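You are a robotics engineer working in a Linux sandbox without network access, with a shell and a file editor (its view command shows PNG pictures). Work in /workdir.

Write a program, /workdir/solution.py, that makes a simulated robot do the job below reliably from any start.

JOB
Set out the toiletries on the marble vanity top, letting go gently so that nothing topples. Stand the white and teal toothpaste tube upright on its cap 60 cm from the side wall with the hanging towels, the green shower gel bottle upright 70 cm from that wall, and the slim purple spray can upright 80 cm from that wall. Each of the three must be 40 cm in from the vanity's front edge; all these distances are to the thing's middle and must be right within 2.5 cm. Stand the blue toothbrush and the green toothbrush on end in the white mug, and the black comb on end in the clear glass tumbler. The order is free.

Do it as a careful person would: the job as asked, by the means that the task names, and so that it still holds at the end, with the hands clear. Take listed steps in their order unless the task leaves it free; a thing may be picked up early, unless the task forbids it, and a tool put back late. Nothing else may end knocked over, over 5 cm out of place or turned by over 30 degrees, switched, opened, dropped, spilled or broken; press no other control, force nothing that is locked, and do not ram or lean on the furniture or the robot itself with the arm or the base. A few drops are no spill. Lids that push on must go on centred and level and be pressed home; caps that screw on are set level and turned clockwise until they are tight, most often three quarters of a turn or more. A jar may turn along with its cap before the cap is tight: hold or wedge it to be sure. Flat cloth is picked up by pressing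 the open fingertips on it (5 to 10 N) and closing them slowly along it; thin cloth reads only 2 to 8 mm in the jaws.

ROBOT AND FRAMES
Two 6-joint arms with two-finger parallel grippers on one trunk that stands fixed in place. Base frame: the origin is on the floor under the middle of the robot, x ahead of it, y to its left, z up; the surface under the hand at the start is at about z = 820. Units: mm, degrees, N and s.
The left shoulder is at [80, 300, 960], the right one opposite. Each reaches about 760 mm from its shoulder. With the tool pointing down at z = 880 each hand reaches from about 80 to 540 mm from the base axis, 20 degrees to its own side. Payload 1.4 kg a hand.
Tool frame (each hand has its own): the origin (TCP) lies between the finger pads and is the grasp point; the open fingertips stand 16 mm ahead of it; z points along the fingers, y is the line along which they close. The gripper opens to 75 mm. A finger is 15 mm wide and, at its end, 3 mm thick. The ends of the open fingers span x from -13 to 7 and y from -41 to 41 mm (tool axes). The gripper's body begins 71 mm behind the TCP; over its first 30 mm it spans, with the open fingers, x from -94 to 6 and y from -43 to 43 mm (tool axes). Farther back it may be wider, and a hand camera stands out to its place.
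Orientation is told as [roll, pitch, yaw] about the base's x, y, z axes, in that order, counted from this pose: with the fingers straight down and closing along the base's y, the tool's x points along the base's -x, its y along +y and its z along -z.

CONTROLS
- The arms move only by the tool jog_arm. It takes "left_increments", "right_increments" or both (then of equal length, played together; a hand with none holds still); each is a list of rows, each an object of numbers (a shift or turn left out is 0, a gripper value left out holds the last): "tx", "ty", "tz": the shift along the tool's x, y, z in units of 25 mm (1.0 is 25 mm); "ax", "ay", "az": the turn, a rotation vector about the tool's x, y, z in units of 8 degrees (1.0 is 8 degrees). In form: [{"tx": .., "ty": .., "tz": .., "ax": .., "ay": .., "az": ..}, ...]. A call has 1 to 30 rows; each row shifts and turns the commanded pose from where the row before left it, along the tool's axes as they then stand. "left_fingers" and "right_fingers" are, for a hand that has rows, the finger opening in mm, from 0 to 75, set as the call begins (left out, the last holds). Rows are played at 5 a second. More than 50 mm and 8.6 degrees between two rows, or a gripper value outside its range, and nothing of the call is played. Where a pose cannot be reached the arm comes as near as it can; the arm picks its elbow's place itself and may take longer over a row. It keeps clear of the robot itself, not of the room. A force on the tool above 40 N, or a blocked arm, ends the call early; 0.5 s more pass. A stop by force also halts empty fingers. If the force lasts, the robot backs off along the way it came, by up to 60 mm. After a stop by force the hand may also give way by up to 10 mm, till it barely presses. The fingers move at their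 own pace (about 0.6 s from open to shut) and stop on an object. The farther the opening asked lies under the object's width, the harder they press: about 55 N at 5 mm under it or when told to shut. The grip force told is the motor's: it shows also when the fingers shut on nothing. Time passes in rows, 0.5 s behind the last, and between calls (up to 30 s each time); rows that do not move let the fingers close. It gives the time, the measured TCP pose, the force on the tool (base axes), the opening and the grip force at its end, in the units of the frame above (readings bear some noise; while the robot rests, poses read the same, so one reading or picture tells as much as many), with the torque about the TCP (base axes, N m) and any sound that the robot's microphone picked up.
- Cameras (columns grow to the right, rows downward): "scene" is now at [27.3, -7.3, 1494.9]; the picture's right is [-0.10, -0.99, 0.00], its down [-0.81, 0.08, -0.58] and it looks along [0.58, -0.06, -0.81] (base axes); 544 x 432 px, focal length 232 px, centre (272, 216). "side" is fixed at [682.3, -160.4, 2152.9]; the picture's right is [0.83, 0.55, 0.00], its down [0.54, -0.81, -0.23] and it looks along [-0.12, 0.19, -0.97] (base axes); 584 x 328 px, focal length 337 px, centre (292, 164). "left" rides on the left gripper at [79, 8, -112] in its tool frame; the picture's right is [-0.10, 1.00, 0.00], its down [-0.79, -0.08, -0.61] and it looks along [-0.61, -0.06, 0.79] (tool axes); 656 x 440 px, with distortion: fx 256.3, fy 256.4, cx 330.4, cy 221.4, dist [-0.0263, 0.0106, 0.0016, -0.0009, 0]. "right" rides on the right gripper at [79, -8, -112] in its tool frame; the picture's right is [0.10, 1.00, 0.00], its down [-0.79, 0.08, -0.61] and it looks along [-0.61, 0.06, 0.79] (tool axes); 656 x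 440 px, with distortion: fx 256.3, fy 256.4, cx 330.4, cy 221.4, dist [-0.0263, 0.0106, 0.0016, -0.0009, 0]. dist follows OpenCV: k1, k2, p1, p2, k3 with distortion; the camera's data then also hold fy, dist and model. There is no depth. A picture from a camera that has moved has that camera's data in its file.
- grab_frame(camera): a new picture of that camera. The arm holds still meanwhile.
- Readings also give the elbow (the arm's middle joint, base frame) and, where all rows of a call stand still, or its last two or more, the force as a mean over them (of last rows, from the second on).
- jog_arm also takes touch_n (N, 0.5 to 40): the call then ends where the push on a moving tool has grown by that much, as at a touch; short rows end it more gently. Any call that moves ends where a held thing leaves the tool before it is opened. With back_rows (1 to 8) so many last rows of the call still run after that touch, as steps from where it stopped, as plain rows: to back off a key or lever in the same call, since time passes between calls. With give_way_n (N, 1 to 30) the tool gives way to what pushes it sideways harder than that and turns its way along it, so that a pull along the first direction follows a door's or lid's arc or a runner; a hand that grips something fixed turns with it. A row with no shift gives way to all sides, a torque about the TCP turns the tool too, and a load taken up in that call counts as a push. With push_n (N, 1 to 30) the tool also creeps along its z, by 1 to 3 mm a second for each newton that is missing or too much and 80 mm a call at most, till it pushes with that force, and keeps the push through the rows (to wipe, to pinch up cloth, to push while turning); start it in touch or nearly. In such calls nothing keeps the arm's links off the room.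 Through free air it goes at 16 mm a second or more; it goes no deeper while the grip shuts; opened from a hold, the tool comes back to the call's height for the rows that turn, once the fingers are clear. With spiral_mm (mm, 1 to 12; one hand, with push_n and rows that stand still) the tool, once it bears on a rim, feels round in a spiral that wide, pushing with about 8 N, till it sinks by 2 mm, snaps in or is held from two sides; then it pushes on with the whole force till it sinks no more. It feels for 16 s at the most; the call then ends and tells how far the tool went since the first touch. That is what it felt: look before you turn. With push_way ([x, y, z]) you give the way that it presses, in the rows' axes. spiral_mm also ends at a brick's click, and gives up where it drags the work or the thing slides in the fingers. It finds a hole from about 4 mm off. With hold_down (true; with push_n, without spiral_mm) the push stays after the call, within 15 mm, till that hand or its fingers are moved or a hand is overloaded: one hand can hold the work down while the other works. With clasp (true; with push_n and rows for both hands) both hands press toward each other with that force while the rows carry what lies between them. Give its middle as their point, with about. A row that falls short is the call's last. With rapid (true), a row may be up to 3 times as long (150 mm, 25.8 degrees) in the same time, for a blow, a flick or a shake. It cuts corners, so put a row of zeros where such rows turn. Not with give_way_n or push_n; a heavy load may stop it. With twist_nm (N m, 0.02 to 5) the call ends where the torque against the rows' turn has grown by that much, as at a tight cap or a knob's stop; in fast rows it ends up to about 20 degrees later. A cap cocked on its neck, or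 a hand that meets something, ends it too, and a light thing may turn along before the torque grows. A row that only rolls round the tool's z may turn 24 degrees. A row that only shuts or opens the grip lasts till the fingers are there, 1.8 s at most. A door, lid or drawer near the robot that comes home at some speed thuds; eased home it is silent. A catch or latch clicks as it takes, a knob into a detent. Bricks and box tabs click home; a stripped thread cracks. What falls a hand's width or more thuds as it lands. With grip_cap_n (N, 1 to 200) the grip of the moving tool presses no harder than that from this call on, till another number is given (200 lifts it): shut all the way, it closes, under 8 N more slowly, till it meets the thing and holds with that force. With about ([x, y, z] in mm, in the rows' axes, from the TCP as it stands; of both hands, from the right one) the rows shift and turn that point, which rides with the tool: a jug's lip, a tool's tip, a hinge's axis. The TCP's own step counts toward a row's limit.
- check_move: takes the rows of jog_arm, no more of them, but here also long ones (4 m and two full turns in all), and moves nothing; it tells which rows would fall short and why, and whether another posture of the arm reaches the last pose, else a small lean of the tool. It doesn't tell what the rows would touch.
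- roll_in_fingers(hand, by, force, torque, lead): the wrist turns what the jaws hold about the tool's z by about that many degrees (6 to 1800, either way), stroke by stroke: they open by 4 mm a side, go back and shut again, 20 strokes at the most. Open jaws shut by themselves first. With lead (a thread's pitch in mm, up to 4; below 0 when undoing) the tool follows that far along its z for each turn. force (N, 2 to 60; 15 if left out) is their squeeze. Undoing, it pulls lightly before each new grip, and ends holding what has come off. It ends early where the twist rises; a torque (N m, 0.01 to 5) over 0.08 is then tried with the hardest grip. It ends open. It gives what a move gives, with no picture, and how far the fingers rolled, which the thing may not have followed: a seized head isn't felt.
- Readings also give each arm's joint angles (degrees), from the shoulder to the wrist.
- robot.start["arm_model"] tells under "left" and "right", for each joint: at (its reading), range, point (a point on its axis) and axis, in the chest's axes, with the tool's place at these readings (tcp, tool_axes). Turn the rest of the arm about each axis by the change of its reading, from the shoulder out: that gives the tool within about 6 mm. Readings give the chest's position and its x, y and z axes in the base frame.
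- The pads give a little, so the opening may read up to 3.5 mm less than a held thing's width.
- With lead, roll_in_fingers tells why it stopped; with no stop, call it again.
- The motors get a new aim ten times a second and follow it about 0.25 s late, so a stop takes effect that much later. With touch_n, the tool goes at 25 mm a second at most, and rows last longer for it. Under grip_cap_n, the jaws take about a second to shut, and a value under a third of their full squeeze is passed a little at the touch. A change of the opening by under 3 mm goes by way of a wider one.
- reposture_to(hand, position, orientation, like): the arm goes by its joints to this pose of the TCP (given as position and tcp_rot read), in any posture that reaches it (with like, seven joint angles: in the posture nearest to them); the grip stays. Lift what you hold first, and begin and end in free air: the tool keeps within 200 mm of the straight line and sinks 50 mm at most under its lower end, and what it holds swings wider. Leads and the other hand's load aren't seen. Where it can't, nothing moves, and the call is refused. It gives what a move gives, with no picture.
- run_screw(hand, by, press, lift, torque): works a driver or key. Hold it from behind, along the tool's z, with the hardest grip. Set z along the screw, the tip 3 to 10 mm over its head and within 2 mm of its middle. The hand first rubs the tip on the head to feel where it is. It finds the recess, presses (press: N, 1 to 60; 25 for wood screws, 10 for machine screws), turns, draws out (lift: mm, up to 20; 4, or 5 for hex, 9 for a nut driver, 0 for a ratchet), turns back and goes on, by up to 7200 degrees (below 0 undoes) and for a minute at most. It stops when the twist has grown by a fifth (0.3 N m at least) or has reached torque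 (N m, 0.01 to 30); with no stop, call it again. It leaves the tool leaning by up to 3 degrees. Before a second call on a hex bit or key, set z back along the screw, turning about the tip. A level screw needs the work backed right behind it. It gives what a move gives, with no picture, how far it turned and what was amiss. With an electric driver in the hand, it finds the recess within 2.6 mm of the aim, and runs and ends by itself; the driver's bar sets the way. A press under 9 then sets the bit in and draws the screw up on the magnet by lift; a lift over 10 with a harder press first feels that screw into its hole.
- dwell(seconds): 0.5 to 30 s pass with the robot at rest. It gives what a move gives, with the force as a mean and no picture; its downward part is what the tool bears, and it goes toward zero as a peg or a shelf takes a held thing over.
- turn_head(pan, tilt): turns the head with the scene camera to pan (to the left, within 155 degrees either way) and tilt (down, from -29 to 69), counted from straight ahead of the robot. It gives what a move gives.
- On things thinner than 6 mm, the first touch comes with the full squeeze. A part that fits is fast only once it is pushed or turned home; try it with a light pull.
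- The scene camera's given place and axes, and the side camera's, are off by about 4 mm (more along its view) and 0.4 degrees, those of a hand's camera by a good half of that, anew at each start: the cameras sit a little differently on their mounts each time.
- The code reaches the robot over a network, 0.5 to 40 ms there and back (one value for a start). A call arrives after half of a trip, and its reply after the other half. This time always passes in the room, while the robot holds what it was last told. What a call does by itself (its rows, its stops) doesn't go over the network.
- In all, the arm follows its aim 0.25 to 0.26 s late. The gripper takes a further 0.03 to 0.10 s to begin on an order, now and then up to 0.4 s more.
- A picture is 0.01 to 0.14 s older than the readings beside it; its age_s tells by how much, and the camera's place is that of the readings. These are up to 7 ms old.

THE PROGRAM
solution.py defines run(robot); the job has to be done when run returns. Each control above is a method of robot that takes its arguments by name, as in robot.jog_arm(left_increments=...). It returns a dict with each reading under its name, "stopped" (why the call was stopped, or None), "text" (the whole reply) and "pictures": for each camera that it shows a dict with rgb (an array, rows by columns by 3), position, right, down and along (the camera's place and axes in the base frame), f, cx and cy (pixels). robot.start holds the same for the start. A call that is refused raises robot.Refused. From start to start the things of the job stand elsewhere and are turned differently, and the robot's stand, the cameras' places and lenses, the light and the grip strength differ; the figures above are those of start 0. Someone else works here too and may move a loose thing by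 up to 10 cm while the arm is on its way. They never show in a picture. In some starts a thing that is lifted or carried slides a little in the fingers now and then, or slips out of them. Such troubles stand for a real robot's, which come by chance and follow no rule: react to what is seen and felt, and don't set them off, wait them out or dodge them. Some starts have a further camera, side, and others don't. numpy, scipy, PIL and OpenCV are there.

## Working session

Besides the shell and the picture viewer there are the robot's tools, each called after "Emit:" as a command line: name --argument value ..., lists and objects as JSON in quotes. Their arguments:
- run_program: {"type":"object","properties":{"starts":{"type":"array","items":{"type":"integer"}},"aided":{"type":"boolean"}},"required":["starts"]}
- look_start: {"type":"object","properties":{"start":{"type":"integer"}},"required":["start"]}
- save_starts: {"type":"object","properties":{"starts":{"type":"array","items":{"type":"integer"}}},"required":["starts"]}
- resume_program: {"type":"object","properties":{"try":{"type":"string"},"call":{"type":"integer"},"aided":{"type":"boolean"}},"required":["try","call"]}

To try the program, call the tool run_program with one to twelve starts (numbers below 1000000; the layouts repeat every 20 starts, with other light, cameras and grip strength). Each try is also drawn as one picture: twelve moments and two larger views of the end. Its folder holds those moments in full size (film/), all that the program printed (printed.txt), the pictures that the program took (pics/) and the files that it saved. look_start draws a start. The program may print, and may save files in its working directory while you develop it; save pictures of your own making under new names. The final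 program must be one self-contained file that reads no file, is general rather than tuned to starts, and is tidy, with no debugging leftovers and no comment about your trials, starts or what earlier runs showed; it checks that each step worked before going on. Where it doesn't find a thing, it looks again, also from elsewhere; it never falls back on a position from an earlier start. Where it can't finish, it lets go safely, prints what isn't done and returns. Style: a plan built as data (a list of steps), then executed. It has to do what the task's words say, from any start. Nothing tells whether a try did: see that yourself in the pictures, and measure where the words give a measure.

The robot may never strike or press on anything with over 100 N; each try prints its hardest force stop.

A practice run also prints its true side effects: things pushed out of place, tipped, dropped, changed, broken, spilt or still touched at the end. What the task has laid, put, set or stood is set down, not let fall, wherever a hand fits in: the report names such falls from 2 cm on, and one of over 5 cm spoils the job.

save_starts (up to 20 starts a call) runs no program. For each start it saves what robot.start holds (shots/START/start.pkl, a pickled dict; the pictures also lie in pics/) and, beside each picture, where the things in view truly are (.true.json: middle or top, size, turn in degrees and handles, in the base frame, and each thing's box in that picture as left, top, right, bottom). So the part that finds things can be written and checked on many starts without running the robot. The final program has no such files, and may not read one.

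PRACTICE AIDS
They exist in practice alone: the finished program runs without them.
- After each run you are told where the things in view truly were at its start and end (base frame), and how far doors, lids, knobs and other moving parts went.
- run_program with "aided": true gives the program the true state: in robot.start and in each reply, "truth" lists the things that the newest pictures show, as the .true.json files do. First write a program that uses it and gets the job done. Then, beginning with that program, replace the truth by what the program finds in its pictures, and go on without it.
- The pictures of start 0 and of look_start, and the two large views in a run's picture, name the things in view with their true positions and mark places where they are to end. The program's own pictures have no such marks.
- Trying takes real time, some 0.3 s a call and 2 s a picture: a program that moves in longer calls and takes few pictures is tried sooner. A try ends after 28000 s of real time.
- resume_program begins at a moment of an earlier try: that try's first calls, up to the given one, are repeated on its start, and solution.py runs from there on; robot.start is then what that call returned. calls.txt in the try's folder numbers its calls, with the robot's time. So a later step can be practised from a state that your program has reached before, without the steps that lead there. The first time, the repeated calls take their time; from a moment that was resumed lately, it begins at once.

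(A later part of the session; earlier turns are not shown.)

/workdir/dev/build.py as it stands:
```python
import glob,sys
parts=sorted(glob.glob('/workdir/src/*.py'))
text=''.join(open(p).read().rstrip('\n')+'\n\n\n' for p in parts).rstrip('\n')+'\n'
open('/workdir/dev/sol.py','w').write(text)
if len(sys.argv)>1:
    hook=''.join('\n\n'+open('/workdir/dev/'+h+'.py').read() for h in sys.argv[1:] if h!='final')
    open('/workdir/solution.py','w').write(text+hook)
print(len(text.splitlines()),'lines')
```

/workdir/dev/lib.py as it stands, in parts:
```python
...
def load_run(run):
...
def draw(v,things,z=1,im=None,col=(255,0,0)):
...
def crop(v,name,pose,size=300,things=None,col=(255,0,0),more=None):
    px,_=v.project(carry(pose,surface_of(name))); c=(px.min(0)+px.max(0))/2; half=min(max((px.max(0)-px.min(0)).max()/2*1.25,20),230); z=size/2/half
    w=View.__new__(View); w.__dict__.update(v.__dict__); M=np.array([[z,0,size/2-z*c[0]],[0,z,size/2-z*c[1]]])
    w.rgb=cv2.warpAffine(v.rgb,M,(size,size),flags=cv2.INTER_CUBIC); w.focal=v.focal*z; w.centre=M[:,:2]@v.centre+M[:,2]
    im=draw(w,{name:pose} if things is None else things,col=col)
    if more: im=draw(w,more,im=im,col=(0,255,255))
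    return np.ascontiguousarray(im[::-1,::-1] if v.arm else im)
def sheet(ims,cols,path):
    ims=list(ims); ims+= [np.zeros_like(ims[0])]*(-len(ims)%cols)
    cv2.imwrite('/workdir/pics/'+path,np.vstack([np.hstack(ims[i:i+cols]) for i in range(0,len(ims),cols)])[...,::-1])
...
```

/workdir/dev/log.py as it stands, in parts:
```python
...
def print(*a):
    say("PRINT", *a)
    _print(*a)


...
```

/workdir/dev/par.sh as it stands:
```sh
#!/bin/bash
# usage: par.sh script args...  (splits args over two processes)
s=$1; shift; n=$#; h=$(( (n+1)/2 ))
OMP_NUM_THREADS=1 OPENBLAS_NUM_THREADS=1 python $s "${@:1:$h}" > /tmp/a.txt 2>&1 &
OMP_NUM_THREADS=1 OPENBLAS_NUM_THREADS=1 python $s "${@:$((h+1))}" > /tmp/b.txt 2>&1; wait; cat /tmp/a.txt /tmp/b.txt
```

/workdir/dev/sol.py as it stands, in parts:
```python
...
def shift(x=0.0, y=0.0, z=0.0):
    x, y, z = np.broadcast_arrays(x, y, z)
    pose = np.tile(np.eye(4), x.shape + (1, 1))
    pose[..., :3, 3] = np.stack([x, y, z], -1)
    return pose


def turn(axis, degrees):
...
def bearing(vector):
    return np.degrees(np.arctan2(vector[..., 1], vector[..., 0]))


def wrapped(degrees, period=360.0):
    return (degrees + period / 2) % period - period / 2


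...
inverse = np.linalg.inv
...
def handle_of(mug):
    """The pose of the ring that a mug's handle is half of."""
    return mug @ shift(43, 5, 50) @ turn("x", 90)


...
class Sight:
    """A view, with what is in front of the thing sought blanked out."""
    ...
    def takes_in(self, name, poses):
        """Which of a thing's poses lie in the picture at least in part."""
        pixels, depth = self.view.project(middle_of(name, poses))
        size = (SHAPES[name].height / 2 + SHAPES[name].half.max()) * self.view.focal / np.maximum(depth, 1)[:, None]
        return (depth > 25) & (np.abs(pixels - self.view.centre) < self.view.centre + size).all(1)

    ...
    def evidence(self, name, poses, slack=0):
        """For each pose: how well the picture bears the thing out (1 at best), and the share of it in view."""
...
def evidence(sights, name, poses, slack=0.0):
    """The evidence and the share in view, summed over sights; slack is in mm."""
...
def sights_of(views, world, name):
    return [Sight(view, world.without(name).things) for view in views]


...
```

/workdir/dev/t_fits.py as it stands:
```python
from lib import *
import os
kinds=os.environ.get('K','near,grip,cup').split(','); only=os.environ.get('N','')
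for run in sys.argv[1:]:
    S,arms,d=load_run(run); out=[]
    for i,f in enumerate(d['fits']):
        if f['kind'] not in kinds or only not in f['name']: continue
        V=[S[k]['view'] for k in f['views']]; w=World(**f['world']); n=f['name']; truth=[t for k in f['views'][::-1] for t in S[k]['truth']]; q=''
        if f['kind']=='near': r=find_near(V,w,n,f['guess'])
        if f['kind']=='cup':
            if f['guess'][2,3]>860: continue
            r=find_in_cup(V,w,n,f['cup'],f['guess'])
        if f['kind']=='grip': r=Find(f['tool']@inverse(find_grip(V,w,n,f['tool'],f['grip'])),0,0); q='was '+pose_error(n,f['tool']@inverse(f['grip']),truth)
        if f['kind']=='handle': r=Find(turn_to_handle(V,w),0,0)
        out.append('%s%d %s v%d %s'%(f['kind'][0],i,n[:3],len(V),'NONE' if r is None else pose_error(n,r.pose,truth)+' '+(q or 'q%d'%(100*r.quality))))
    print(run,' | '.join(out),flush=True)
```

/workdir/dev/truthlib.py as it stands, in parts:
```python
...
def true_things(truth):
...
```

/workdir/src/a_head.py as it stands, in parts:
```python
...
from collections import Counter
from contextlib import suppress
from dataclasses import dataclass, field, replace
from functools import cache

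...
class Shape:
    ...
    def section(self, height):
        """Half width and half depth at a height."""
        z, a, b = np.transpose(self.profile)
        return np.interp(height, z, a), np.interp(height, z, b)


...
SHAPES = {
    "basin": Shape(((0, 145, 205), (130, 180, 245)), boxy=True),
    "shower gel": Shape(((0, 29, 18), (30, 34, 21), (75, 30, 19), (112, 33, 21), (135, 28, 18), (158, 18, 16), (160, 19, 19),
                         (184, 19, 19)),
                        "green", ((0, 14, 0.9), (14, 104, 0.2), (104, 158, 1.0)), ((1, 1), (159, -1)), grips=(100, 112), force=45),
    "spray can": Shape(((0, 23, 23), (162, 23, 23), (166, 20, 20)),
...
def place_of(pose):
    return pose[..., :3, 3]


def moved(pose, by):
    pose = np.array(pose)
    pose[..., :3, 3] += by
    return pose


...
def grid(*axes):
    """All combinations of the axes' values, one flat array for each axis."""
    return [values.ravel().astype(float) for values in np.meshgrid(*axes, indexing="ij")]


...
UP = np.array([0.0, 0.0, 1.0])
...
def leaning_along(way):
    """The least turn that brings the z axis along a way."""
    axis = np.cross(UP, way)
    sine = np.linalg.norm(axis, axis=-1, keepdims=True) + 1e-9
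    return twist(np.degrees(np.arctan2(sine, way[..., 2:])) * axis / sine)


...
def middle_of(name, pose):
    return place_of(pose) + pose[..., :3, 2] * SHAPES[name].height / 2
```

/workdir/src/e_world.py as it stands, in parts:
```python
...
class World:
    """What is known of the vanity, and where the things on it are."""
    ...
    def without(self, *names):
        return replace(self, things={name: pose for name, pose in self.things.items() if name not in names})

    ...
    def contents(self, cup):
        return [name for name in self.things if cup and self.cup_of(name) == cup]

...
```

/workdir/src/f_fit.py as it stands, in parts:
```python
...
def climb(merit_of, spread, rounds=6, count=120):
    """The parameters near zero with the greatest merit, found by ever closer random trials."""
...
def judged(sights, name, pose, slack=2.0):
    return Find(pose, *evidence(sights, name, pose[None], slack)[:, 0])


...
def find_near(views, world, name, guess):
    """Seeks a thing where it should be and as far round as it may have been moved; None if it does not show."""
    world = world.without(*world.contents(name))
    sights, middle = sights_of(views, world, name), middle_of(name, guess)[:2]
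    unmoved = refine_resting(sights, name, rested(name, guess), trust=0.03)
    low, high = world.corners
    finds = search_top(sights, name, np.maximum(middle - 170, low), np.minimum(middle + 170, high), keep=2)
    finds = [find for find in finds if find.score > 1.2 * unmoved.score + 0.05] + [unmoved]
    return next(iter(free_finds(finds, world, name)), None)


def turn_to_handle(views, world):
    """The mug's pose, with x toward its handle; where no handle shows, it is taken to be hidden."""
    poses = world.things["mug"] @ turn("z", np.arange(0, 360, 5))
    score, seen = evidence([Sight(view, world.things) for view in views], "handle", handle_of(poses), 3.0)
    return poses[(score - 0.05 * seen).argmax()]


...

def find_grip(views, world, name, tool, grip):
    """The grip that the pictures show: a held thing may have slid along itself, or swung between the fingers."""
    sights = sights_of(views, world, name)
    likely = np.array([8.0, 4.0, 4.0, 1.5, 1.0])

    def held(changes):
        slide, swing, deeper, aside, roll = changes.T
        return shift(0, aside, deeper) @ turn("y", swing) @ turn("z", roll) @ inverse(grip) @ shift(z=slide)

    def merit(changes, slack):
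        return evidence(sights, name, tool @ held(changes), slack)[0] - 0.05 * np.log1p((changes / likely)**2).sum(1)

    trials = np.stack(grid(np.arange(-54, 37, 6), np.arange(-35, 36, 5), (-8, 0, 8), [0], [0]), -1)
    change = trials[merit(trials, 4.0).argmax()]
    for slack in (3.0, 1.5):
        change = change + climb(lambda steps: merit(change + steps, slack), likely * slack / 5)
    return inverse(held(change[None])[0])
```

```bash
cd /workdir; cat runs/009_start49/log.txt; echo; cat runs/009_start55/log.txt
```

```text
  58 #47 room -2,-1,-5
  58 #47    all[0] sho 1,-1,0 y-4 | spr 0,-1,0 | too 2,0,0 y1 | mug 0,-3,0 y-70 | tum -6,-4,0 | nai 3,4,0 y9 | com -3,-5,0 a1 | gre -1,-3,-3 h-1,-3,1 | blu -1,-2,-3 h-1,-2,1
  58 #47    handle[1] mug v15 err 0,-3,0 y-5 
  58 #47 MOVE toothpaste tube left 15/27 426,346,903 22/32 -> 701,349,903 4/32 None
  94 #54    near[2] tooth v2 err 5,-1,0 y2 q91 s1.0 d2
 101 #60    near[3] tooth v2 err 3,1,0 y1 q94 s1.0 d2
 112 #66    grasp 48.8 z906
 125 #75    grip[4] tooth v2 err 3,0,-7 y1 t1/1 was 3,0,-6 y1
 135 #87    lower True miss 3,2,-7 0,-1,0 lag -2,1,2
 147 #97    near[5] tooth v2 err 8,1,0 y1 q83 s1.3 d9
 147 #97 MOVE spray can left 23/37 482,236,931 0/14 -> 701,147,931 -29/14 None
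 158 #104    near[6] spray v2 err -2,-4,0 q71 s1.2 d4
 165 #110    near[7] spray v2 err -1,-3,0 q76 s0.9 d1
 173 #114    grasp 46.8 z932
 188 #125    grip[8] spray v3 err -1,-3,-2 was -2,-3,-5
 199 #137    lower True miss 1,0,-2 0,-1,0 lag -1,1,1
 213 #149    near[9] spray v3 err -3,-4,0 q68 s2.9 d2
 213 #149 MOVE shower gel left 23/37 661,483,932 -3/8 -> 701,248,932 -4/8 None
 222 #156    near[10] showe v2 err 3,-1,0 y-4 q56 s1.9 d1
 231 #163    near[11] showe v2 err 3,0,0 y-6 q68 s1.4 d1
 239 #167    grasp 40.6 z931
 254 #177    grip[12] showe v2 err 1,-3,-1 y-6 t1/0 was 2,-2,1 y-6
 264 #189    lower True miss 1,0,-1 0,-1,0 lag -3,1,-15
 277 #199    near[13] showe v2 err -8,-2,0 y-7 q65 s1.5 d10
 277 #199 MOVE comb right 19/32 324,-132,836 -127/90 -> 471,-106,947 25/14 tumbler
 292 #207    near[14] comb v2 err -1,-3,0 a1 q75 s0.8 d0
 302 #217    lower True miss 1,0,-3 0,0,0 lag 2,0,9
 306 #218    grasp 39.3 z833
 317 #226    grip[15] comb v2 err -5,-3,-6 a81 was -6,-3,-2 a80
 317 #226    near[16] tumbl v2 err -4,-3,0 q52 s2.0 d2
 325 #233    grip[17] comb v2 err -3,-1,-8 a30 was -3,0,-8 a29
 325 #233    near[18] tumbl v2 err -5,-1,0 q28 s0.9 d2
 344 #256    lower True miss 2,1,-7 0,-1,0 lag 2,2,10
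 356 #266    cup[19] comb v2 err -8,-1,1 a63 q74 s1.6
 356 #266 MOVE green toothbrush left 20/14 349,144,836 -152/90 -> 513,84,937 -22/8 mug
 372 #274    near[20] green v2 err -3,-3,-3 h-3,-3,1 q73 s1.1 d2
 380 #282    lower True miss 0,0,-3 0,0,0 lag 2,1,12
 383 #283    grasp 9.4 z833
 394 #291    grip[21] green v2 err 1,-5,0 h-1,-5,1 was 0,-4,2 h-3,-4,6
 394 #291    near[22] mug v2 err -5,-7,0 y-5 q80 s1.0 d6
 404 #298    grip[23] green v2 err 0,0,-5 h-1,0,-5 was 1,0,0 h0,0,0
 404 #298    near[24] mug v2 err -78,-21,0 y-70 q23 s1.0 d73
 412 #304    grip[25] green v2 err 0,-4,-3 h-2,-4,-2 was -2,-2,-4 h-5,-3,-2
 412 #304    near[26] mug v2 err -8,-7,0 y-5 q79 s1.0 d2
 421 #311    grip[27] green v2 err 2,0,-6 h0,-1,-6 was 2,0,-3 h1,-1,-3
 421 #311    near[28] mug v2 err -77,-22,0 y-70 q23 s1.0 d71
 429 #317    grip[29] green v2 err 0,-4,-4 h-2,-4,-2 was -2,-3,-6 h-3,-4,-4
 429 #317    near[30] mug v2 err -7,-6,0 y-5 q77 s1.0 d1
 437 #324    grip[31] green v2 err 1,0,-6 h-1,0,-6 was 2,0,-4 h0,-1,-3
 437 #324    near[32] mug v2 err -2,-5,0 y-5 q30 s0.5 d5
 460 #352    lower True miss 2,-1,-5 0,-1,0 lag 3,-2,10
 472 #362    cup[33] green v2 err 9,-7,-4 h2,-4,-3 q71 s0.8
 472 #362 MOVE blue toothbrush left 8/13 417,148,835 -53/70 -> 509,82,933 -24/2 mug
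 482 #369    near[34] blue  v2 err -3,0,-3 h-3,0,1 q102 s0.9 d2
 492 #378    lower True miss 1,-1,2 0,0,0 lag 5,0,11
 494 #379    grasp 9.6 z835
 504 #387    grip[35] blue  v2 err -2,-4,0 h-3,-4,3 was -3,-3,0 h-4,-3,4
 504 #387    near[36] mug v2 err -6,-7,0 y-5 q80 s1.0 d1
 504 #387    cup[37] green v2 err 8,-8,-3 h1,-6,-2 q80 s0.6
 514 #394    grip[38] blue  v2 err 1,-2,-1 h-5,2,1 was -1,-1,-2 h-4,2,-2
 514 #394    near[39] mug v2 err 0,-7,0 y-5 q31 s0.7 d5
 521 #400    grip[40] blue  v2 err 1,-4,-1 h-4,-1,1 was 1,-3,-1 h-6,-1,2
 521 #400    near[41] mug v2 err -3,-7,0 y-5 q38 s0.7 d2
 541 #425    lower True miss 2,1,3 0,-1,0 lag 3,3,11
 554 #435    cup[42] green v2 err 0,-8,-1 h1,-8,0 q56 s1.0
 554 #435    cup[43] blue  v2 err -1,-8,2 h0,-3,1 q79 s0.4
 569 #449    cup[44] comb v5 err -7,-5,0 a64 q83 s4.2
 569 #449    cup[45] green v5 err 3,-6,-2 h2,-4,-1 q42 s3.0
 569 #449    cup[46] blue  v5 err 3,-5,-1 h2,-2,0 q46 s2.9
 569 #449 PRINT All six things are in their places.
 569 #449 END real 846 s {'turn_head': '37,46,0,0', 'dwell': '80,108,0,0', 'grab_frame': '80,117,0,80', 'jog_arm': '252,455,914,0'}

  58 #47 room 0,2,-2
  58 #47    all[0] sho 2,0,0 y-5 | spr 1,-2,0 | too 4,1,0 y1 | mug 2,-1,0 y9 | tum 1,2,0 | nai 6,4,0 y9 | com 0,0,0 a0 | gre 1,0,-3 h0,0,1 | blu 1,-2,-3 h1,-1,1
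  58 #47    handle[1] mug v15 err 2,-1,0 y-101 
  58 #47 MOVE shower gel left 19/32 603,318,931 2/22 -> 703,252,931 -4/22 None
  95 #54    near[2] showe v2 err -6,-2,0 y-4 q67 s1.4 d7
 103 #61    near[3] showe v2 err -6,2,0 y-4 q80 s0.8 d3
 112 #66    grasp 40.5 z933
 124 #76    grip[4] showe v2 err 17,-3,-8 y-6 t38/0 was -5,-2,-1 y-4
 124 #76 PRINT Trouble with the shower gel: the shower gel cannot be set down as it is held now.
 132 #83    grip[5] showe v2 err 16,2,-27 y-3 t0/39 was 15,2,-20 y-3 t0/39
 149 #95    grip[6] showe v2 err 14,2,-25 y-2 t1/40 was 15,2,-25 y-2 t0/40
 163 #114    lower False miss -1,0,-27 0,0,0 lag -7,-1,-2
 170 #121    grip[7] showe v2 err 15,-3,-25 y-3 t1/39 was 15,-2,-25 y-3 t0/39
 183 #138    lower False miss -1,-1,-25 0,0,0 lag -6,1,-5
 189 #144    grip[8] showe v2 err 13,-6,-26 y-3 t0/41 was 13,-6,-26 y-3 t0/41
 200 #158    lower True miss 1,-1,-14 0,-1,0 lag -5,1,-3
 212 #168    near[9] showe v2 err 17,8,-13 t90/90 q32 s1.6 d58
 226 #182 MOVE toothpaste tube left 20/33 407,396,931 13/22 -> 703,352,931 4/22 None
 241 #189    near[10] tooth v2 err 3,4,0 y0 q69 s1.2 d3
 247 #195    near[11] tooth v2 err 5,3,0 y1 q69 s0.9 d2
 256 #199    grasp 17.6 z932
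 269 #209    grip[12] tooth v2 err 6,-2,-4 y0 t1/1 was 5,-2,-5 y0
 278 #220    lower True miss 2,0,-5 0,-1,0 lag -2,0,2
 290 #230    near[13] tooth v2 err -3,0,0 y0 q51 s1.4 d10
 290 #230 MOVE spray can left 24/36 529,63,931 -30/14 -> 702,150,931 -45/14 None
 301 #239    near[14] spray v3 err 0,-3,0 q59 s2.4 d2
 310 #247    near[15] spray v3 err 1,-2,0 q70 s2.1 d2
 321 #254    grasp 46.1 z932
 335 #265    grip[16] spray v3 err 2,-2,2 was 2,-1,-4
 344 #275    lower True miss 2,0,3 0,-1,0 lag -1,-1,2
 357 #287    near[17] spray v3 err -1,-2,0 q67 s2.6 d3
 357 #287 MOVE comb right 20/33 325,-73,836 -118/90 -> 436,-224,947 -2/14 tumbler
 373 #295    near[18] comb v2 err -4,0,0 a0 q41 s1.1 d9
 382 #303    lower True miss 0,0,-5 0,0,0 lag 1,1,11
 386 #304    grasp 39.2 z831
 398 #312    grip[19] comb v2 err -4,-1,1 a82 was -1,-1,4 a82
 398 #312    near[20] tumbl v2 err 1,2,0 q54 s2.0 d1
 406 #319    grip[21] comb v2 err -4,2,-5 a27 was -5,1,-4 a29
 406 #319    near[22] tumbl v2 err -1,2,0 q32 s0.6 d1
 426 #345    lower True miss 3,-1,-5 0,-1,1 lag 3,-1,11
 438 #355    cup[23] comb v2 err -2,4,2 a63 q70 s1.1
 438 #355 MOVE green toothbrush left 19/14 321,99,836 90/82 -> 487,-54,936 -44/6 mug
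 454 #363    near[24] green v2 err -3,-1,-3 h-3,-1,1 q83 s1.0 d2
 462 #371    lower True miss -1,-1,-3 0,0,0 lag 0,-4,14
 466 #372    grasp 9.5 z833
 476 #380    grip[25] green v2 err -1,-5,-1 h-1,-4,2 was -2,-4,-1 h-4,-2,3
 476 #380    near[26] mug v2 err -3,-2,0 y-101 q74 s1.0 d4
 487 #389    grip[27] green v3 err 3,-4,-1 h0,-1,-1 was 1,-1,0 h-2,2,0
 487 #389    near[28] mug v3 err 6,1,0 y-101 q38 s1.8 d9
 509 #417    lower True miss 1,-1,-1 0,-1,0 lag 2,-3,14
 523 #429    cup[29] green v3 err -35,-31,-9 h-15,-28,-8 q27 s1.6
 523 #429 MOVE blue toothbrush right 12/8 409,145,835 91/70 -> 474,-63,933 28/2 mug
 543 #439    near[30] blue  v3 err -2,1,-3 h-3,1,1 q79 s1.4 d6
 554 #450    lower True miss 1,2,0 1,0,0 lag 0,0,2
 556 #451    grasp 0.3 z838
 556 #451 PRINT Trouble with the blue toothbrush: the fingers stand at 0 mm and do not hold the blue toothbrush.
 579 #469    cup[31] comb v5 err 0,-2,2 a63 q80 s4.0
 579 #469    cup[32] green v5 err -36,-25,-7 h-15,-19,-7 q35 s2.2
 579 #469 MOVE blue toothbrush left 20/33 438,117,836 -29/81 -> 445,77,836 -29/81 None
 598 #476    near[33] blue  v2 err -4,2,-3 h-5,2,1 q83 s1.2 d7
 606 #484    lower True miss 1,0,6 0,-1,0 lag 1,0,3
 610 #485    grasp 0.0 z842
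 610 #485 PRINT Trouble with the blue toothbrush: the fingers stand at 0 mm and do not hold the blue toothbrush.
 628 #502    cup[34] comb v5 err 2,-2,2 a63 q79 s4.0
 628 #502    cup[35] green v5 err 1,-4,0 h5,-2,-2 q27 s3.4
 628 #502 MOVE blue toothbrush left 19/32 439,118,836 -30/81 -> 444,77,836 -30/81 None
 650 #509    near[36] blue  v2 err -5,1,-3 h-5,2,1 q83 s1.2 d7
 659 #517    lower True miss 0,-1,-3 0,0,0 lag 2,-1,16
 662 #518    grasp 13.8 z832
 671 #527    grip[37] blue  v2 err -5,2,-4 h-5,2,-1 was -4,-1,-4 h-4,0,0
 683 #541    lower True miss 0,0,-2 0,0,0 lag 2,1,14
 692 #550    near[38] blue  v2 err -5,1,-3 h-5,2,1 q85 s1.2 d3
 692 #550 MOVE blue toothbrush right 15/13 420,112,836 34/78 -> 465,-60,937 11/8 mug
 711 #560    near[39] blue  v3 err -5,3,-3 h-5,3,1 q88 s1.1 d0
 719 #565    settle miss 2,1,5 1,0,0
 724 #572    lower True miss 0,0,-1 0,0,0 lag -2,-1,3
 726 #573    grasp 9.3 z832
 738 #580    grip[40] blue  v2 err -1,2,2 h-4,0,5 was 0,2,3 h-3,0,6
 738 #580    near[41] mug v2 err 1,1,0 y-101 q65 s2.0 d2
 738 #580    cup[42] green v2 err 1,1,4 h8,9,0 q34 s1.5
 748 #587    grip[43] blue  v2 err -5,3,-2 h-8,1,-1 was -6,3,-1 h-8,1,0
 748 #587    near[44] mug v2 err 2,-1,0 y-101 q32 s0.8 d2
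 768 #612    lower True miss 2,1,0 0,-2,0 lag 2,1,12
 780 #622    cup[45] green v2 err -5,-1,3 h-2,4,0 q43 s1.1
 780 #622    cup[46] blue  v2 err 3,7,-3 h-2,2,-2 q72 s0.9
 802 #636    cup[47] comb v5 err 1,-2,2 a63 q80 s4.0
 802 #636    cup[48] green v5 err 2,-4,2 h4,0,-1 q28 s2.8
 802 #636    cup[49] blue  v5 err 1,0,-3 h-3,-2,-2 q55 s2.9
 802 #636 PRINT Not done: shower gel.
 802 #636 END real 1267 s {'turn_head': '50,60,0,0', 'dwell': '109,138,0,0', 'grab_frame': '109,214,0,109', 'jog_arm': '368,657,1242,0'}
```

```bash
cd /workdir/dev; cat > t_tmp.py <<'E'
from lib import *
ims=[]
for run,idx in (('009_start55',[4,12,16]),('009_start49',[4,8,12])):
    S,arms,d=load_run(run)
    for i in idx:
        f=d['fits'][i]; n=f['name']; s=S[f['views'][0]]; v=s['view']
        im=draw(v,{n:f['pose']}); im=draw(v,{n:f['tool']@inverse(f['grip'])},im=im,col=(0,255,255))
        ims.append(cv2.resize(np.ascontiguousarray(im[::-1,::-1]),(525,352)))
        V=[S[k]['view'] for k in f['views']]; w=World(**f['world'])
        print(run,i,n,[ (np.round(evidence([g],n,np.array([f['tool']@inverse(f['grip']),f['pose']]),2.0),2)).tolist() for g in sights_of(V,w,n)])
sheet(ims,3,'a.png')
E
python t_tmp.py; ls ../runs/006_start20; grep -n -i "slid\|tilt" ../runs/006_start20/*.txt | head
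```

```text
009_start55 4 shower gel [[[0.16, 0.65], [0.3, 0.6]], [[0.03, 0.0], [0.14, 0.0]]]
009_start55 12 toothpaste tube [[[0.32, 0.33], [0.42, 0.41]], [[0.01, 0.05], [0.1, 0.1]]]
009_start55 16 spray can [[[0.21, 0.22], [0.28, 0.32]], [[0.02, 0.03], [0.25, 0.25]], [[0.06, 0.19], [0.43, 0.39]]]
009_start49 4 toothpaste tube [[[0.77, 0.9], [0.45, 0.45]], [[-0.04, -0.04], [0.11, 0.11]]]
009_start49 8 spray can [[[0.22, 0.23], [0.3, 0.32]], [[-0.01, 0.01], [0.23, 0.21]], [[0.15, 0.21], [0.39, 0.37]]]
009_start49 12 shower gel [[[0.14, 0.23], [0.28, 0.3]], [[0.01, 0.07], [0.02, 0.04]]]
calls.txt
film
film.png
log.pkl
log.txt
pics
printed.txt
solution.py
```

View /workdir/pics/a.png

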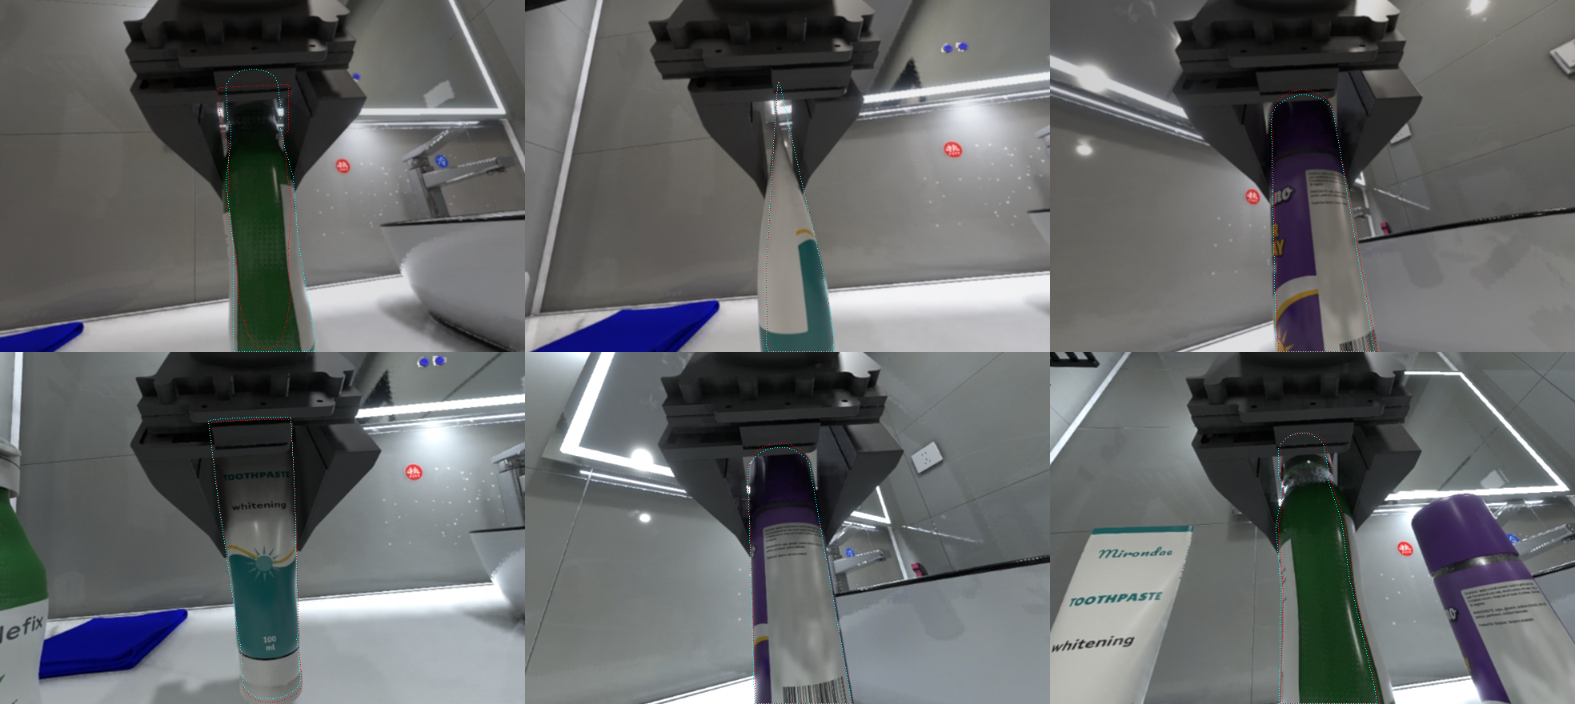

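```bash
cd /workdir/dev; cat > t_tmp.py <<'E'
from lib import *
ims=[]
for run,idx in (('009_start55',[29,32,45]),):
    S,arms,d=load_run(run)
    for i in idx:
        f=d['fits'][i]; n=f['name']; good=d['fits'][35]['pose']
        for k in f['views']:
            s=S[k]; v=s['view']
            if not Sight(v,{}).takes_in(n,good[None])[0]: continue
            im=crop(v,n,good,320,things={n:f['pose']},more={n:good}); cv2.putText(im,'%d %s'%(i,s['arm']),(3,14),0,.5,(255,255,0),1); ims.append(im)
        V=[S[k]['view'] for k in f['views']]; w=World(**f['world'])
        print(run,i,n,[ (np.round(evidence([g],n,np.array([good,f['pose']]),2.0),2)).tolist() for g in sights_of(V,w,n)])
    f=d['fits'][1]; w=World(**f['world']); T=true_things([t for s in S[:15] for t in s['truth']])
    for k in f['views']:
        v=S[k]['view']
        if v.arm and Sight(v,{}).takes_in('mug',T['mug'][None])[0]:
            ims.append(crop(v,'mug',T['mug']@shift(20),320,things={'handle':handle_of(f['pose'])},more={'handle':handle_of(T['mug'])}))
    poses = w.things["mug"] @ turn("z", np.arange(0, 360, 10)); score, seen = evidence([Sight(S[k]['view'], w.things) for k in f['views']], "handle", handle_of(poses), 3.0)
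    print(np.round(wrapped(bearing(poses[:,:3,0])-bearing(T['mug'][:3,0]))).astype(int),np.round(100*score).astype(int),np.round(10*seen).astype(int),sep='\n')
sheet(ims[:15],5,'a.png')
E
python t_tmp.py
```

```text
009_start55 29 green toothbrush [[[0.12, 0.1], [0.38, 0.47]], [[-0.08, 0.26], [0.41, 0.64]], [[0.19, 0.11], [0.62, 0.47]]]
009_start55 32 green toothbrush [[[0.11, 0.24], [0.78, 0.55]], [[0.05, 0.23], [0.83, 0.62]], [[0.1, 0.25], [0.83, 0.57]], [[0.14, 0.0], [0.52, 0.0]], [[0.2, 0.1], [0.59, 0.47]]]
009_start55 45 green toothbrush [[[0.09, 0.47], [0.52, 0.55]], [[0.03, 0.08], [0.57, 0.55]]]
[   9   19   29   39   49   59   69   79   89   99  109  119  129  139  149  159  169  179 -171 -161 -151 -141 -131 -121 -111 -101  -91  -81  -71  -61  -51  -41  -31  -21  -11   -1]
[39 32 34 36 44 27 29 37 37 47 56 44 40 37 38 35 20  7 29 39 26 15  9  6 38 58 36 27 28 33 45 52 50 40 47 51]
[49 49 51 55 58 60 60 58 56 55 50 45 42 36 32 30 28 27 26 26 28 29 32 37 40 44 49 50 50 51 54 57 60 60 56 53]
```

View /workdir/pics/a.png

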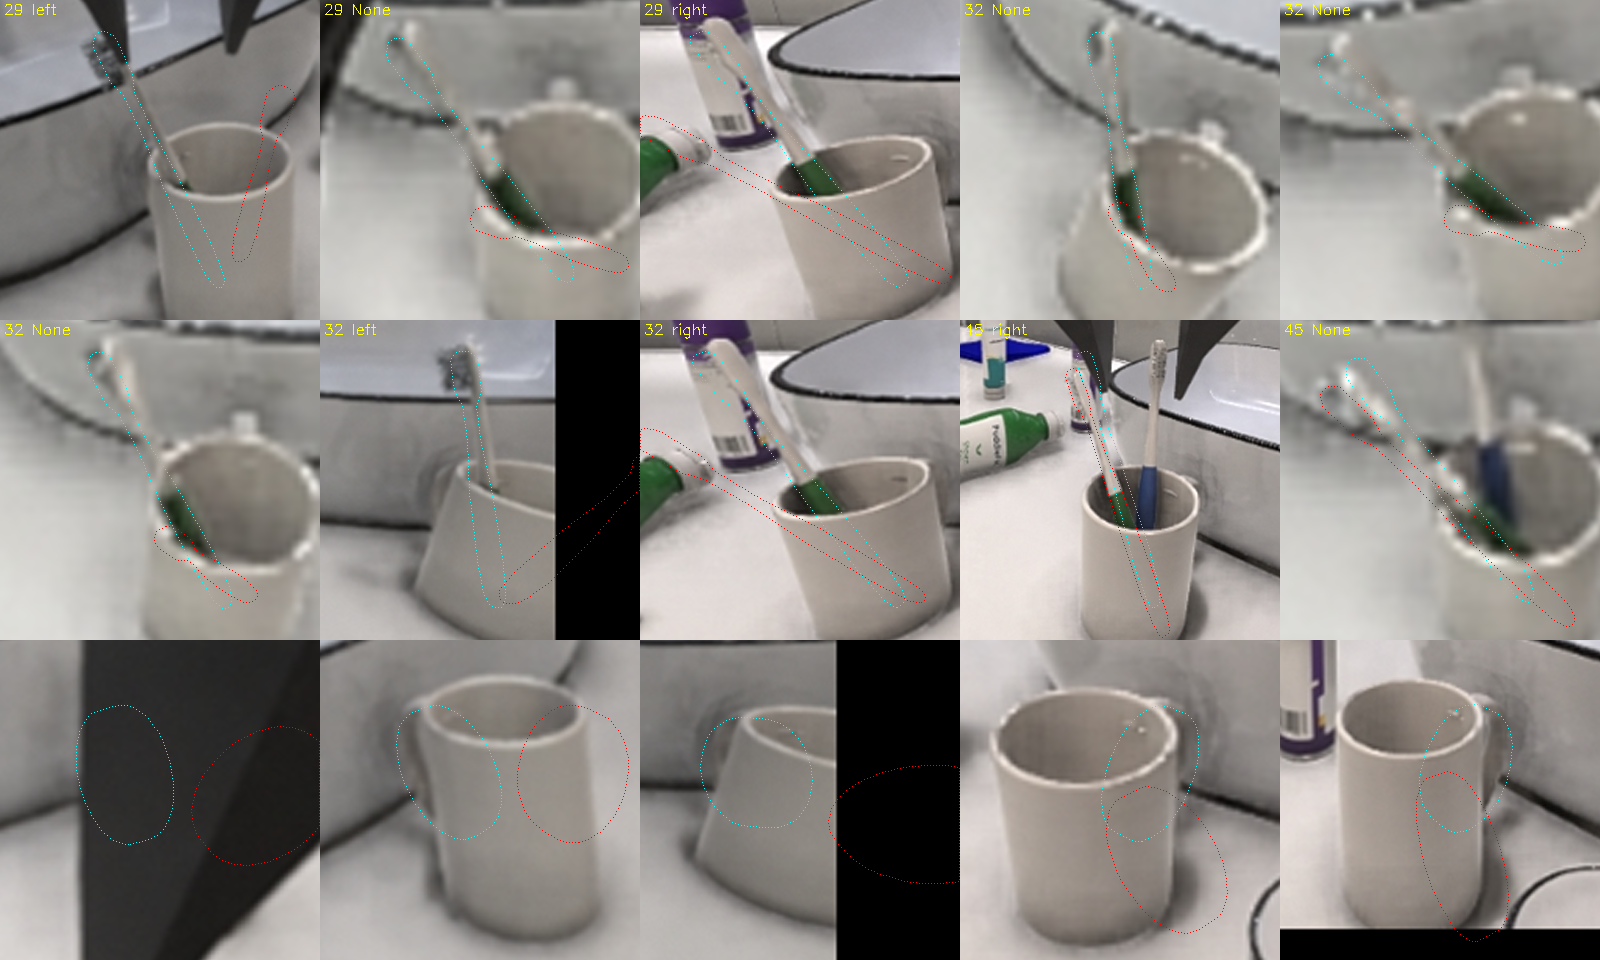

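```bash
cd /workdir; python - <<'E'
p='src/f_fit.py'; s=open(p).read()
def sub(a,b,new):
    global s
    i=s.index(a); j=s.index(b,i) if b else len(s); s=s[:i]+new+s[j:]
sub('def turn_to_handle','def find_grip','''def centred_on(view, world, cup):
    """The view, with its camera shifted a little so that a cup shows just where it is thought to be."""
    pose, sights = world.things[cup], sights_of([view], world.without(*world.contents(cup)), cup)
    toward = middle_of(cup, pose) - place_of(view.pose)
    across = leaning_along(toward)[:3, :2].T

    def merit(shifts):
        return evidence(sights, cup, shift(*(shifts @ across).T) @ pose, 2.0)[0] - 0.02 * np.log1p((shifts / 5)**2).sum(1)

    trials = np.stack(grid(*[np.arange(-12, 12.1, 1.5)] * 2), -1)
    centred = copy(view)
    centred.pose = moved(view.pose, -trials[merit(trials).argmax()] @ across)
    return centred


def turn_to_handle(views, world):
    """The mug's pose, with x toward its handle; where no handle shows, it is taken to be hidden."""
    poses = world.things["mug"] @ turn("z", np.arange(0, 360, 5))
    sights = [Sight(centred_on(view, world, "mug"), world.things) for view in views]
    score, seen = evidence(sights, "handle", handle_of(poses), 2.0)
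    return poses[(score - 0.08 * seen).argmax()]


def find_in_cup(views, world, name, cup, guess):
    """The pose of a thing that stands on a cup's floor and leans on its rim."""
    shape, sights = SHAPES[cup], sights_of([centred_on(view, world, cup) for view in views], world, name)
    floor, half_width = place_of(world.things[cup]) + shape.floor * UP, SHAPES[name].section(2)[0]
    at_floor, at_rim = (np.sqrt((shape.section(z)[0] - 4)**2 - half_width**2) - 2 for z in (shape.floor, shape.height))

    def leaning(values):
        foot_x, foot_y, toward, inward = values.T
        rim = (at_rim - inward[:, None]) * turn("z", toward)[:, :3, 0] + (shape.height - shape.floor) * UP
        foot = shift(foot_x, foot_y)
        return moved(foot @ leaning_along(rim - place_of(foot)) @ turn("z", toward + 90), floor)

    def merit(values, slack):
        poses = leaning(values)
        unlike = np.linalg.norm(poses[:, :3, 2] - guess[:3, 2], axis=1)
        astray = np.maximum(np.hypot(values[:, 0], values[:, 1]) - at_floor, 0) + values[:, 3]**2 / 25
        return evidence(sights, name, poses, slack)[0] - 0.1 * unlike - 0.05 * astray

    trials = np.stack(grid(np.arange(-28, 29, 7), np.arange(-28, 29, 7), np.arange(0, 360, 7.5), [1]), -1)
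    starts = trials[np.argsort(-merit(trials, 4.0))[:12:3]]
    bests = np.array([start + climb(lambda steps: merit(start + steps, 2.0), (4, 4, 4, 2), 4, 70) for start in starts])
    return judged(sights, name, leaning(bests)[merit(bests, 2.0).argmax()])


''')
s=s.replace('''    finds = [find for find in finds if find.score > 1.2 * unmoved.score + 0.05] + [unmoved]
''','''    finds = [find for find in finds if find.score > 1.2 * unmoved.score + 0.05 and find.quality > 1.2 * unmoved.quality] + [unmoved]
''')
open(p,'w').write(s)
p='src/a_head.py'; s=open(p).read()
s=s.replace('from contextlib import suppress\n','from contextlib import suppress\nfrom copy import copy\n')
open(p,'w').write(s)
E
cd dev; python build.py; K=cup,handle ./par.sh t_fits.py 008_start20 009_start49 009_start55; N=mug K=near python t_fits.py 009_start49
```

```text
1798 lines
008_start20 c31 com v2 -4,4,0 a2 q65 | c34 com v5 -5,4,0 a2 q68 | c35 com v15 -8,4,-2 a1 q68 | c47 gre v3 11,-18,-3 h15,-19,-2 q36 | c54 gre v2 -1,-13,-1 h-3,-12,-1 q29 | c56 gre v3 -10,-10,0 h-14,-9,0 q37 | c57 blu v3 2,-8,-2 h0,-7,0 q47 | c58 com v5 -5,4,1 a3 q68 | c59 gre v5 6,-4,-2 h7,-2,-2 q39 | c60 blu v5 5,-1,-1 h4,-1,0 q74 | c61 com v15 -3,3,-1 a1 q64 | c62 gre v15 8,-5,-2 h8,-3,-1 q34 | c63 blu v15 5,-2,-1 h5,-1,1 q67
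009_start49 h1 mug v15 0,-3,0 y0 q0 | c19 com v2 -4,-3,-1 a65 q66 | c33 gre v2 2,-10,-3 h-4,-8,-2 q68 | c37 gre v2 7,-8,-2 h1,-6,-2 q80 | c42 gre v2 -3,-11,-1 h-2,-10,0 q56 | c43 blu v2 -44,7,0 h-33,3,1 q29 | c44 com v5 -7,-5,0 a64 q76 | c45 gre v5 2,-4,-4 h0,-1,-2 q44 | c46 blu v5 4,-6,0 h4,-3,0 q51
009_start55 h1 mug v15 2,-1,0 y-101 q0 | c23 com v2 1,3,1 a64 q70 | c29 gre v3 -5,-6,-1 h-9,-2,-3 q34 | c31 com v5 0,1,1 a64 q77 | c32 gre v5 0,-6,-2 h-6,-2,-3 q27 | c34 com v5 4,-2,2 a63 q79 | c35 gre v5 1,-4,-1 h4,-2,-3 q29 | c42 gre v2 -3,-4,4 h5,4,0 q42 | c45 gre v2 2,-1,1 h4,3,-1 q51 | c46 blu v2 6,5,-3 h0,2,-2 q81 | c47 com v5 3,-2,2 a63 q79 | c48 gre v5 4,-3,2 h5,1,0 q31 | c49 blu v5 1,0,-3 h-3,-2,-2 q61
009_start49 n22 mug v2 -5,-7,0 y-5 q80 | n24 mug v2 -6,-9,0 y-5 q26 | n26 mug v2 -8,-7,0 y-5 q79 | n28 mug v2 -9,-7,0 y-5 q25 | n30 mug v2 -7,-6,0 y-5 q77 | n32 mug v2 -2,-5,0 y-5 q30 | n36 mug v2 -6,-7,0 y-5 q80 | n39 mug v2 0,-7,0 y-5 q31 | n41 mug v2 -3,-7,0 y-5 q38
```

```bash
cd /workdir/dev; cat > t_tmp.py <<'E'
from lib import *
ims=[]
for run,i,g in (('009_start49',43,46),('008_start20',47,59),('008_start20',56,59),('009_start55',32,35),('009_start55',48,48)):
    S,arms,d=load_run(run)
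    f=d['fits'][i]; n=f['name']; good=d['fits'][g]['pose']; w=World(**f['world']); V=[S[k]['view'] for k in f['views']]
    r=find_in_cup(V,w,n,f['cup'],f['guess']); C=[centred_on(v,w,f['cup']) for v in V]
    for v in C[:3] if len(C)<5 else C[2:]:
        if not Sight(v,{}).takes_in(n,good[None])[0]: continue
        im=crop(v,n,good,320,things={n:r.pose},more={'mug':w.things['mug']}); cv2.putText(im,'%d %s'%(i,v.arm and v.arm.side),(3,14),0,.5,(255,255,0),1); ims.append(im)
    print(run,i,n,[ (np.round(evidence([s],n,np.array([good,r.pose]),2.0),2)).tolist() for s in sights_of(C,w,n)],[np.round(place_of(a.pose)-place_of(b.pose)) for a,b in zip(C,V)])
sheet(ims[:15],5,'a.png')
E
python t_tmp.py
```

```text
009_start49 43 blue toothbrush [[[-0.07, 0.03], [0.43, 0.47]], [[0.0, 0.3], [0.0, 0.52]]] [array([-3., -3., -2.]), array([-2.,  1., -1.])]
008_start20 47 green toothbrush [[[0.1, 0.22], [0.45, 0.43]], [[0.09, 0.14], [0.26, 0.47]], [[0.06, 0.2], [0.5, 0.5]]] [array([ -4.,  -4., -13.]), array([-2., -1., -2.]), array([ 1., -3., -2.])]
008_start20 56 green toothbrush [[[0.16, 0.28], [0.45, 0.55]], [[0.09, 0.23], [0.36, 0.5]], [[0.13, 0.13], [0.52, 0.5]]] [array([-2., -3., -3.]), array([  0., -11.,   1.]), array([ 1., -2., -1.])]
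009_start55 32 green toothbrush [[[0.11, 0.17], [0.78, 0.64]], [[0.06, 0.1], [0.76, 0.69]], [[0.1, 0.18], [0.83, 0.67]], [[0.14, 0.13], [0.52, 0.52]], [[0.09, 0.31], [0.59, 0.62]]] [array([0., 0., 0.]), array([ 1., -0.,  1.]), array([0., 0., 0.]), array([0., 0., 0.]), array([-3.,  1., -3.])]
009_start55 48 green toothbrush [[[0.18, 0.19], [0.59, 0.59]], [[0.19, 0.15], [0.57, 0.57]], [[0.13, 0.13], [0.62, 0.59]], [[0.13, 0.14], [0.47, 0.45]], [[0.19, 0.32], [0.57, 0.57]]] [array([-1., -1., -0.]), array([0., 0., 0.]), array([1., 1., 0.]), array([0., 0., 0.]), array([-3., -1., -5.])]
```

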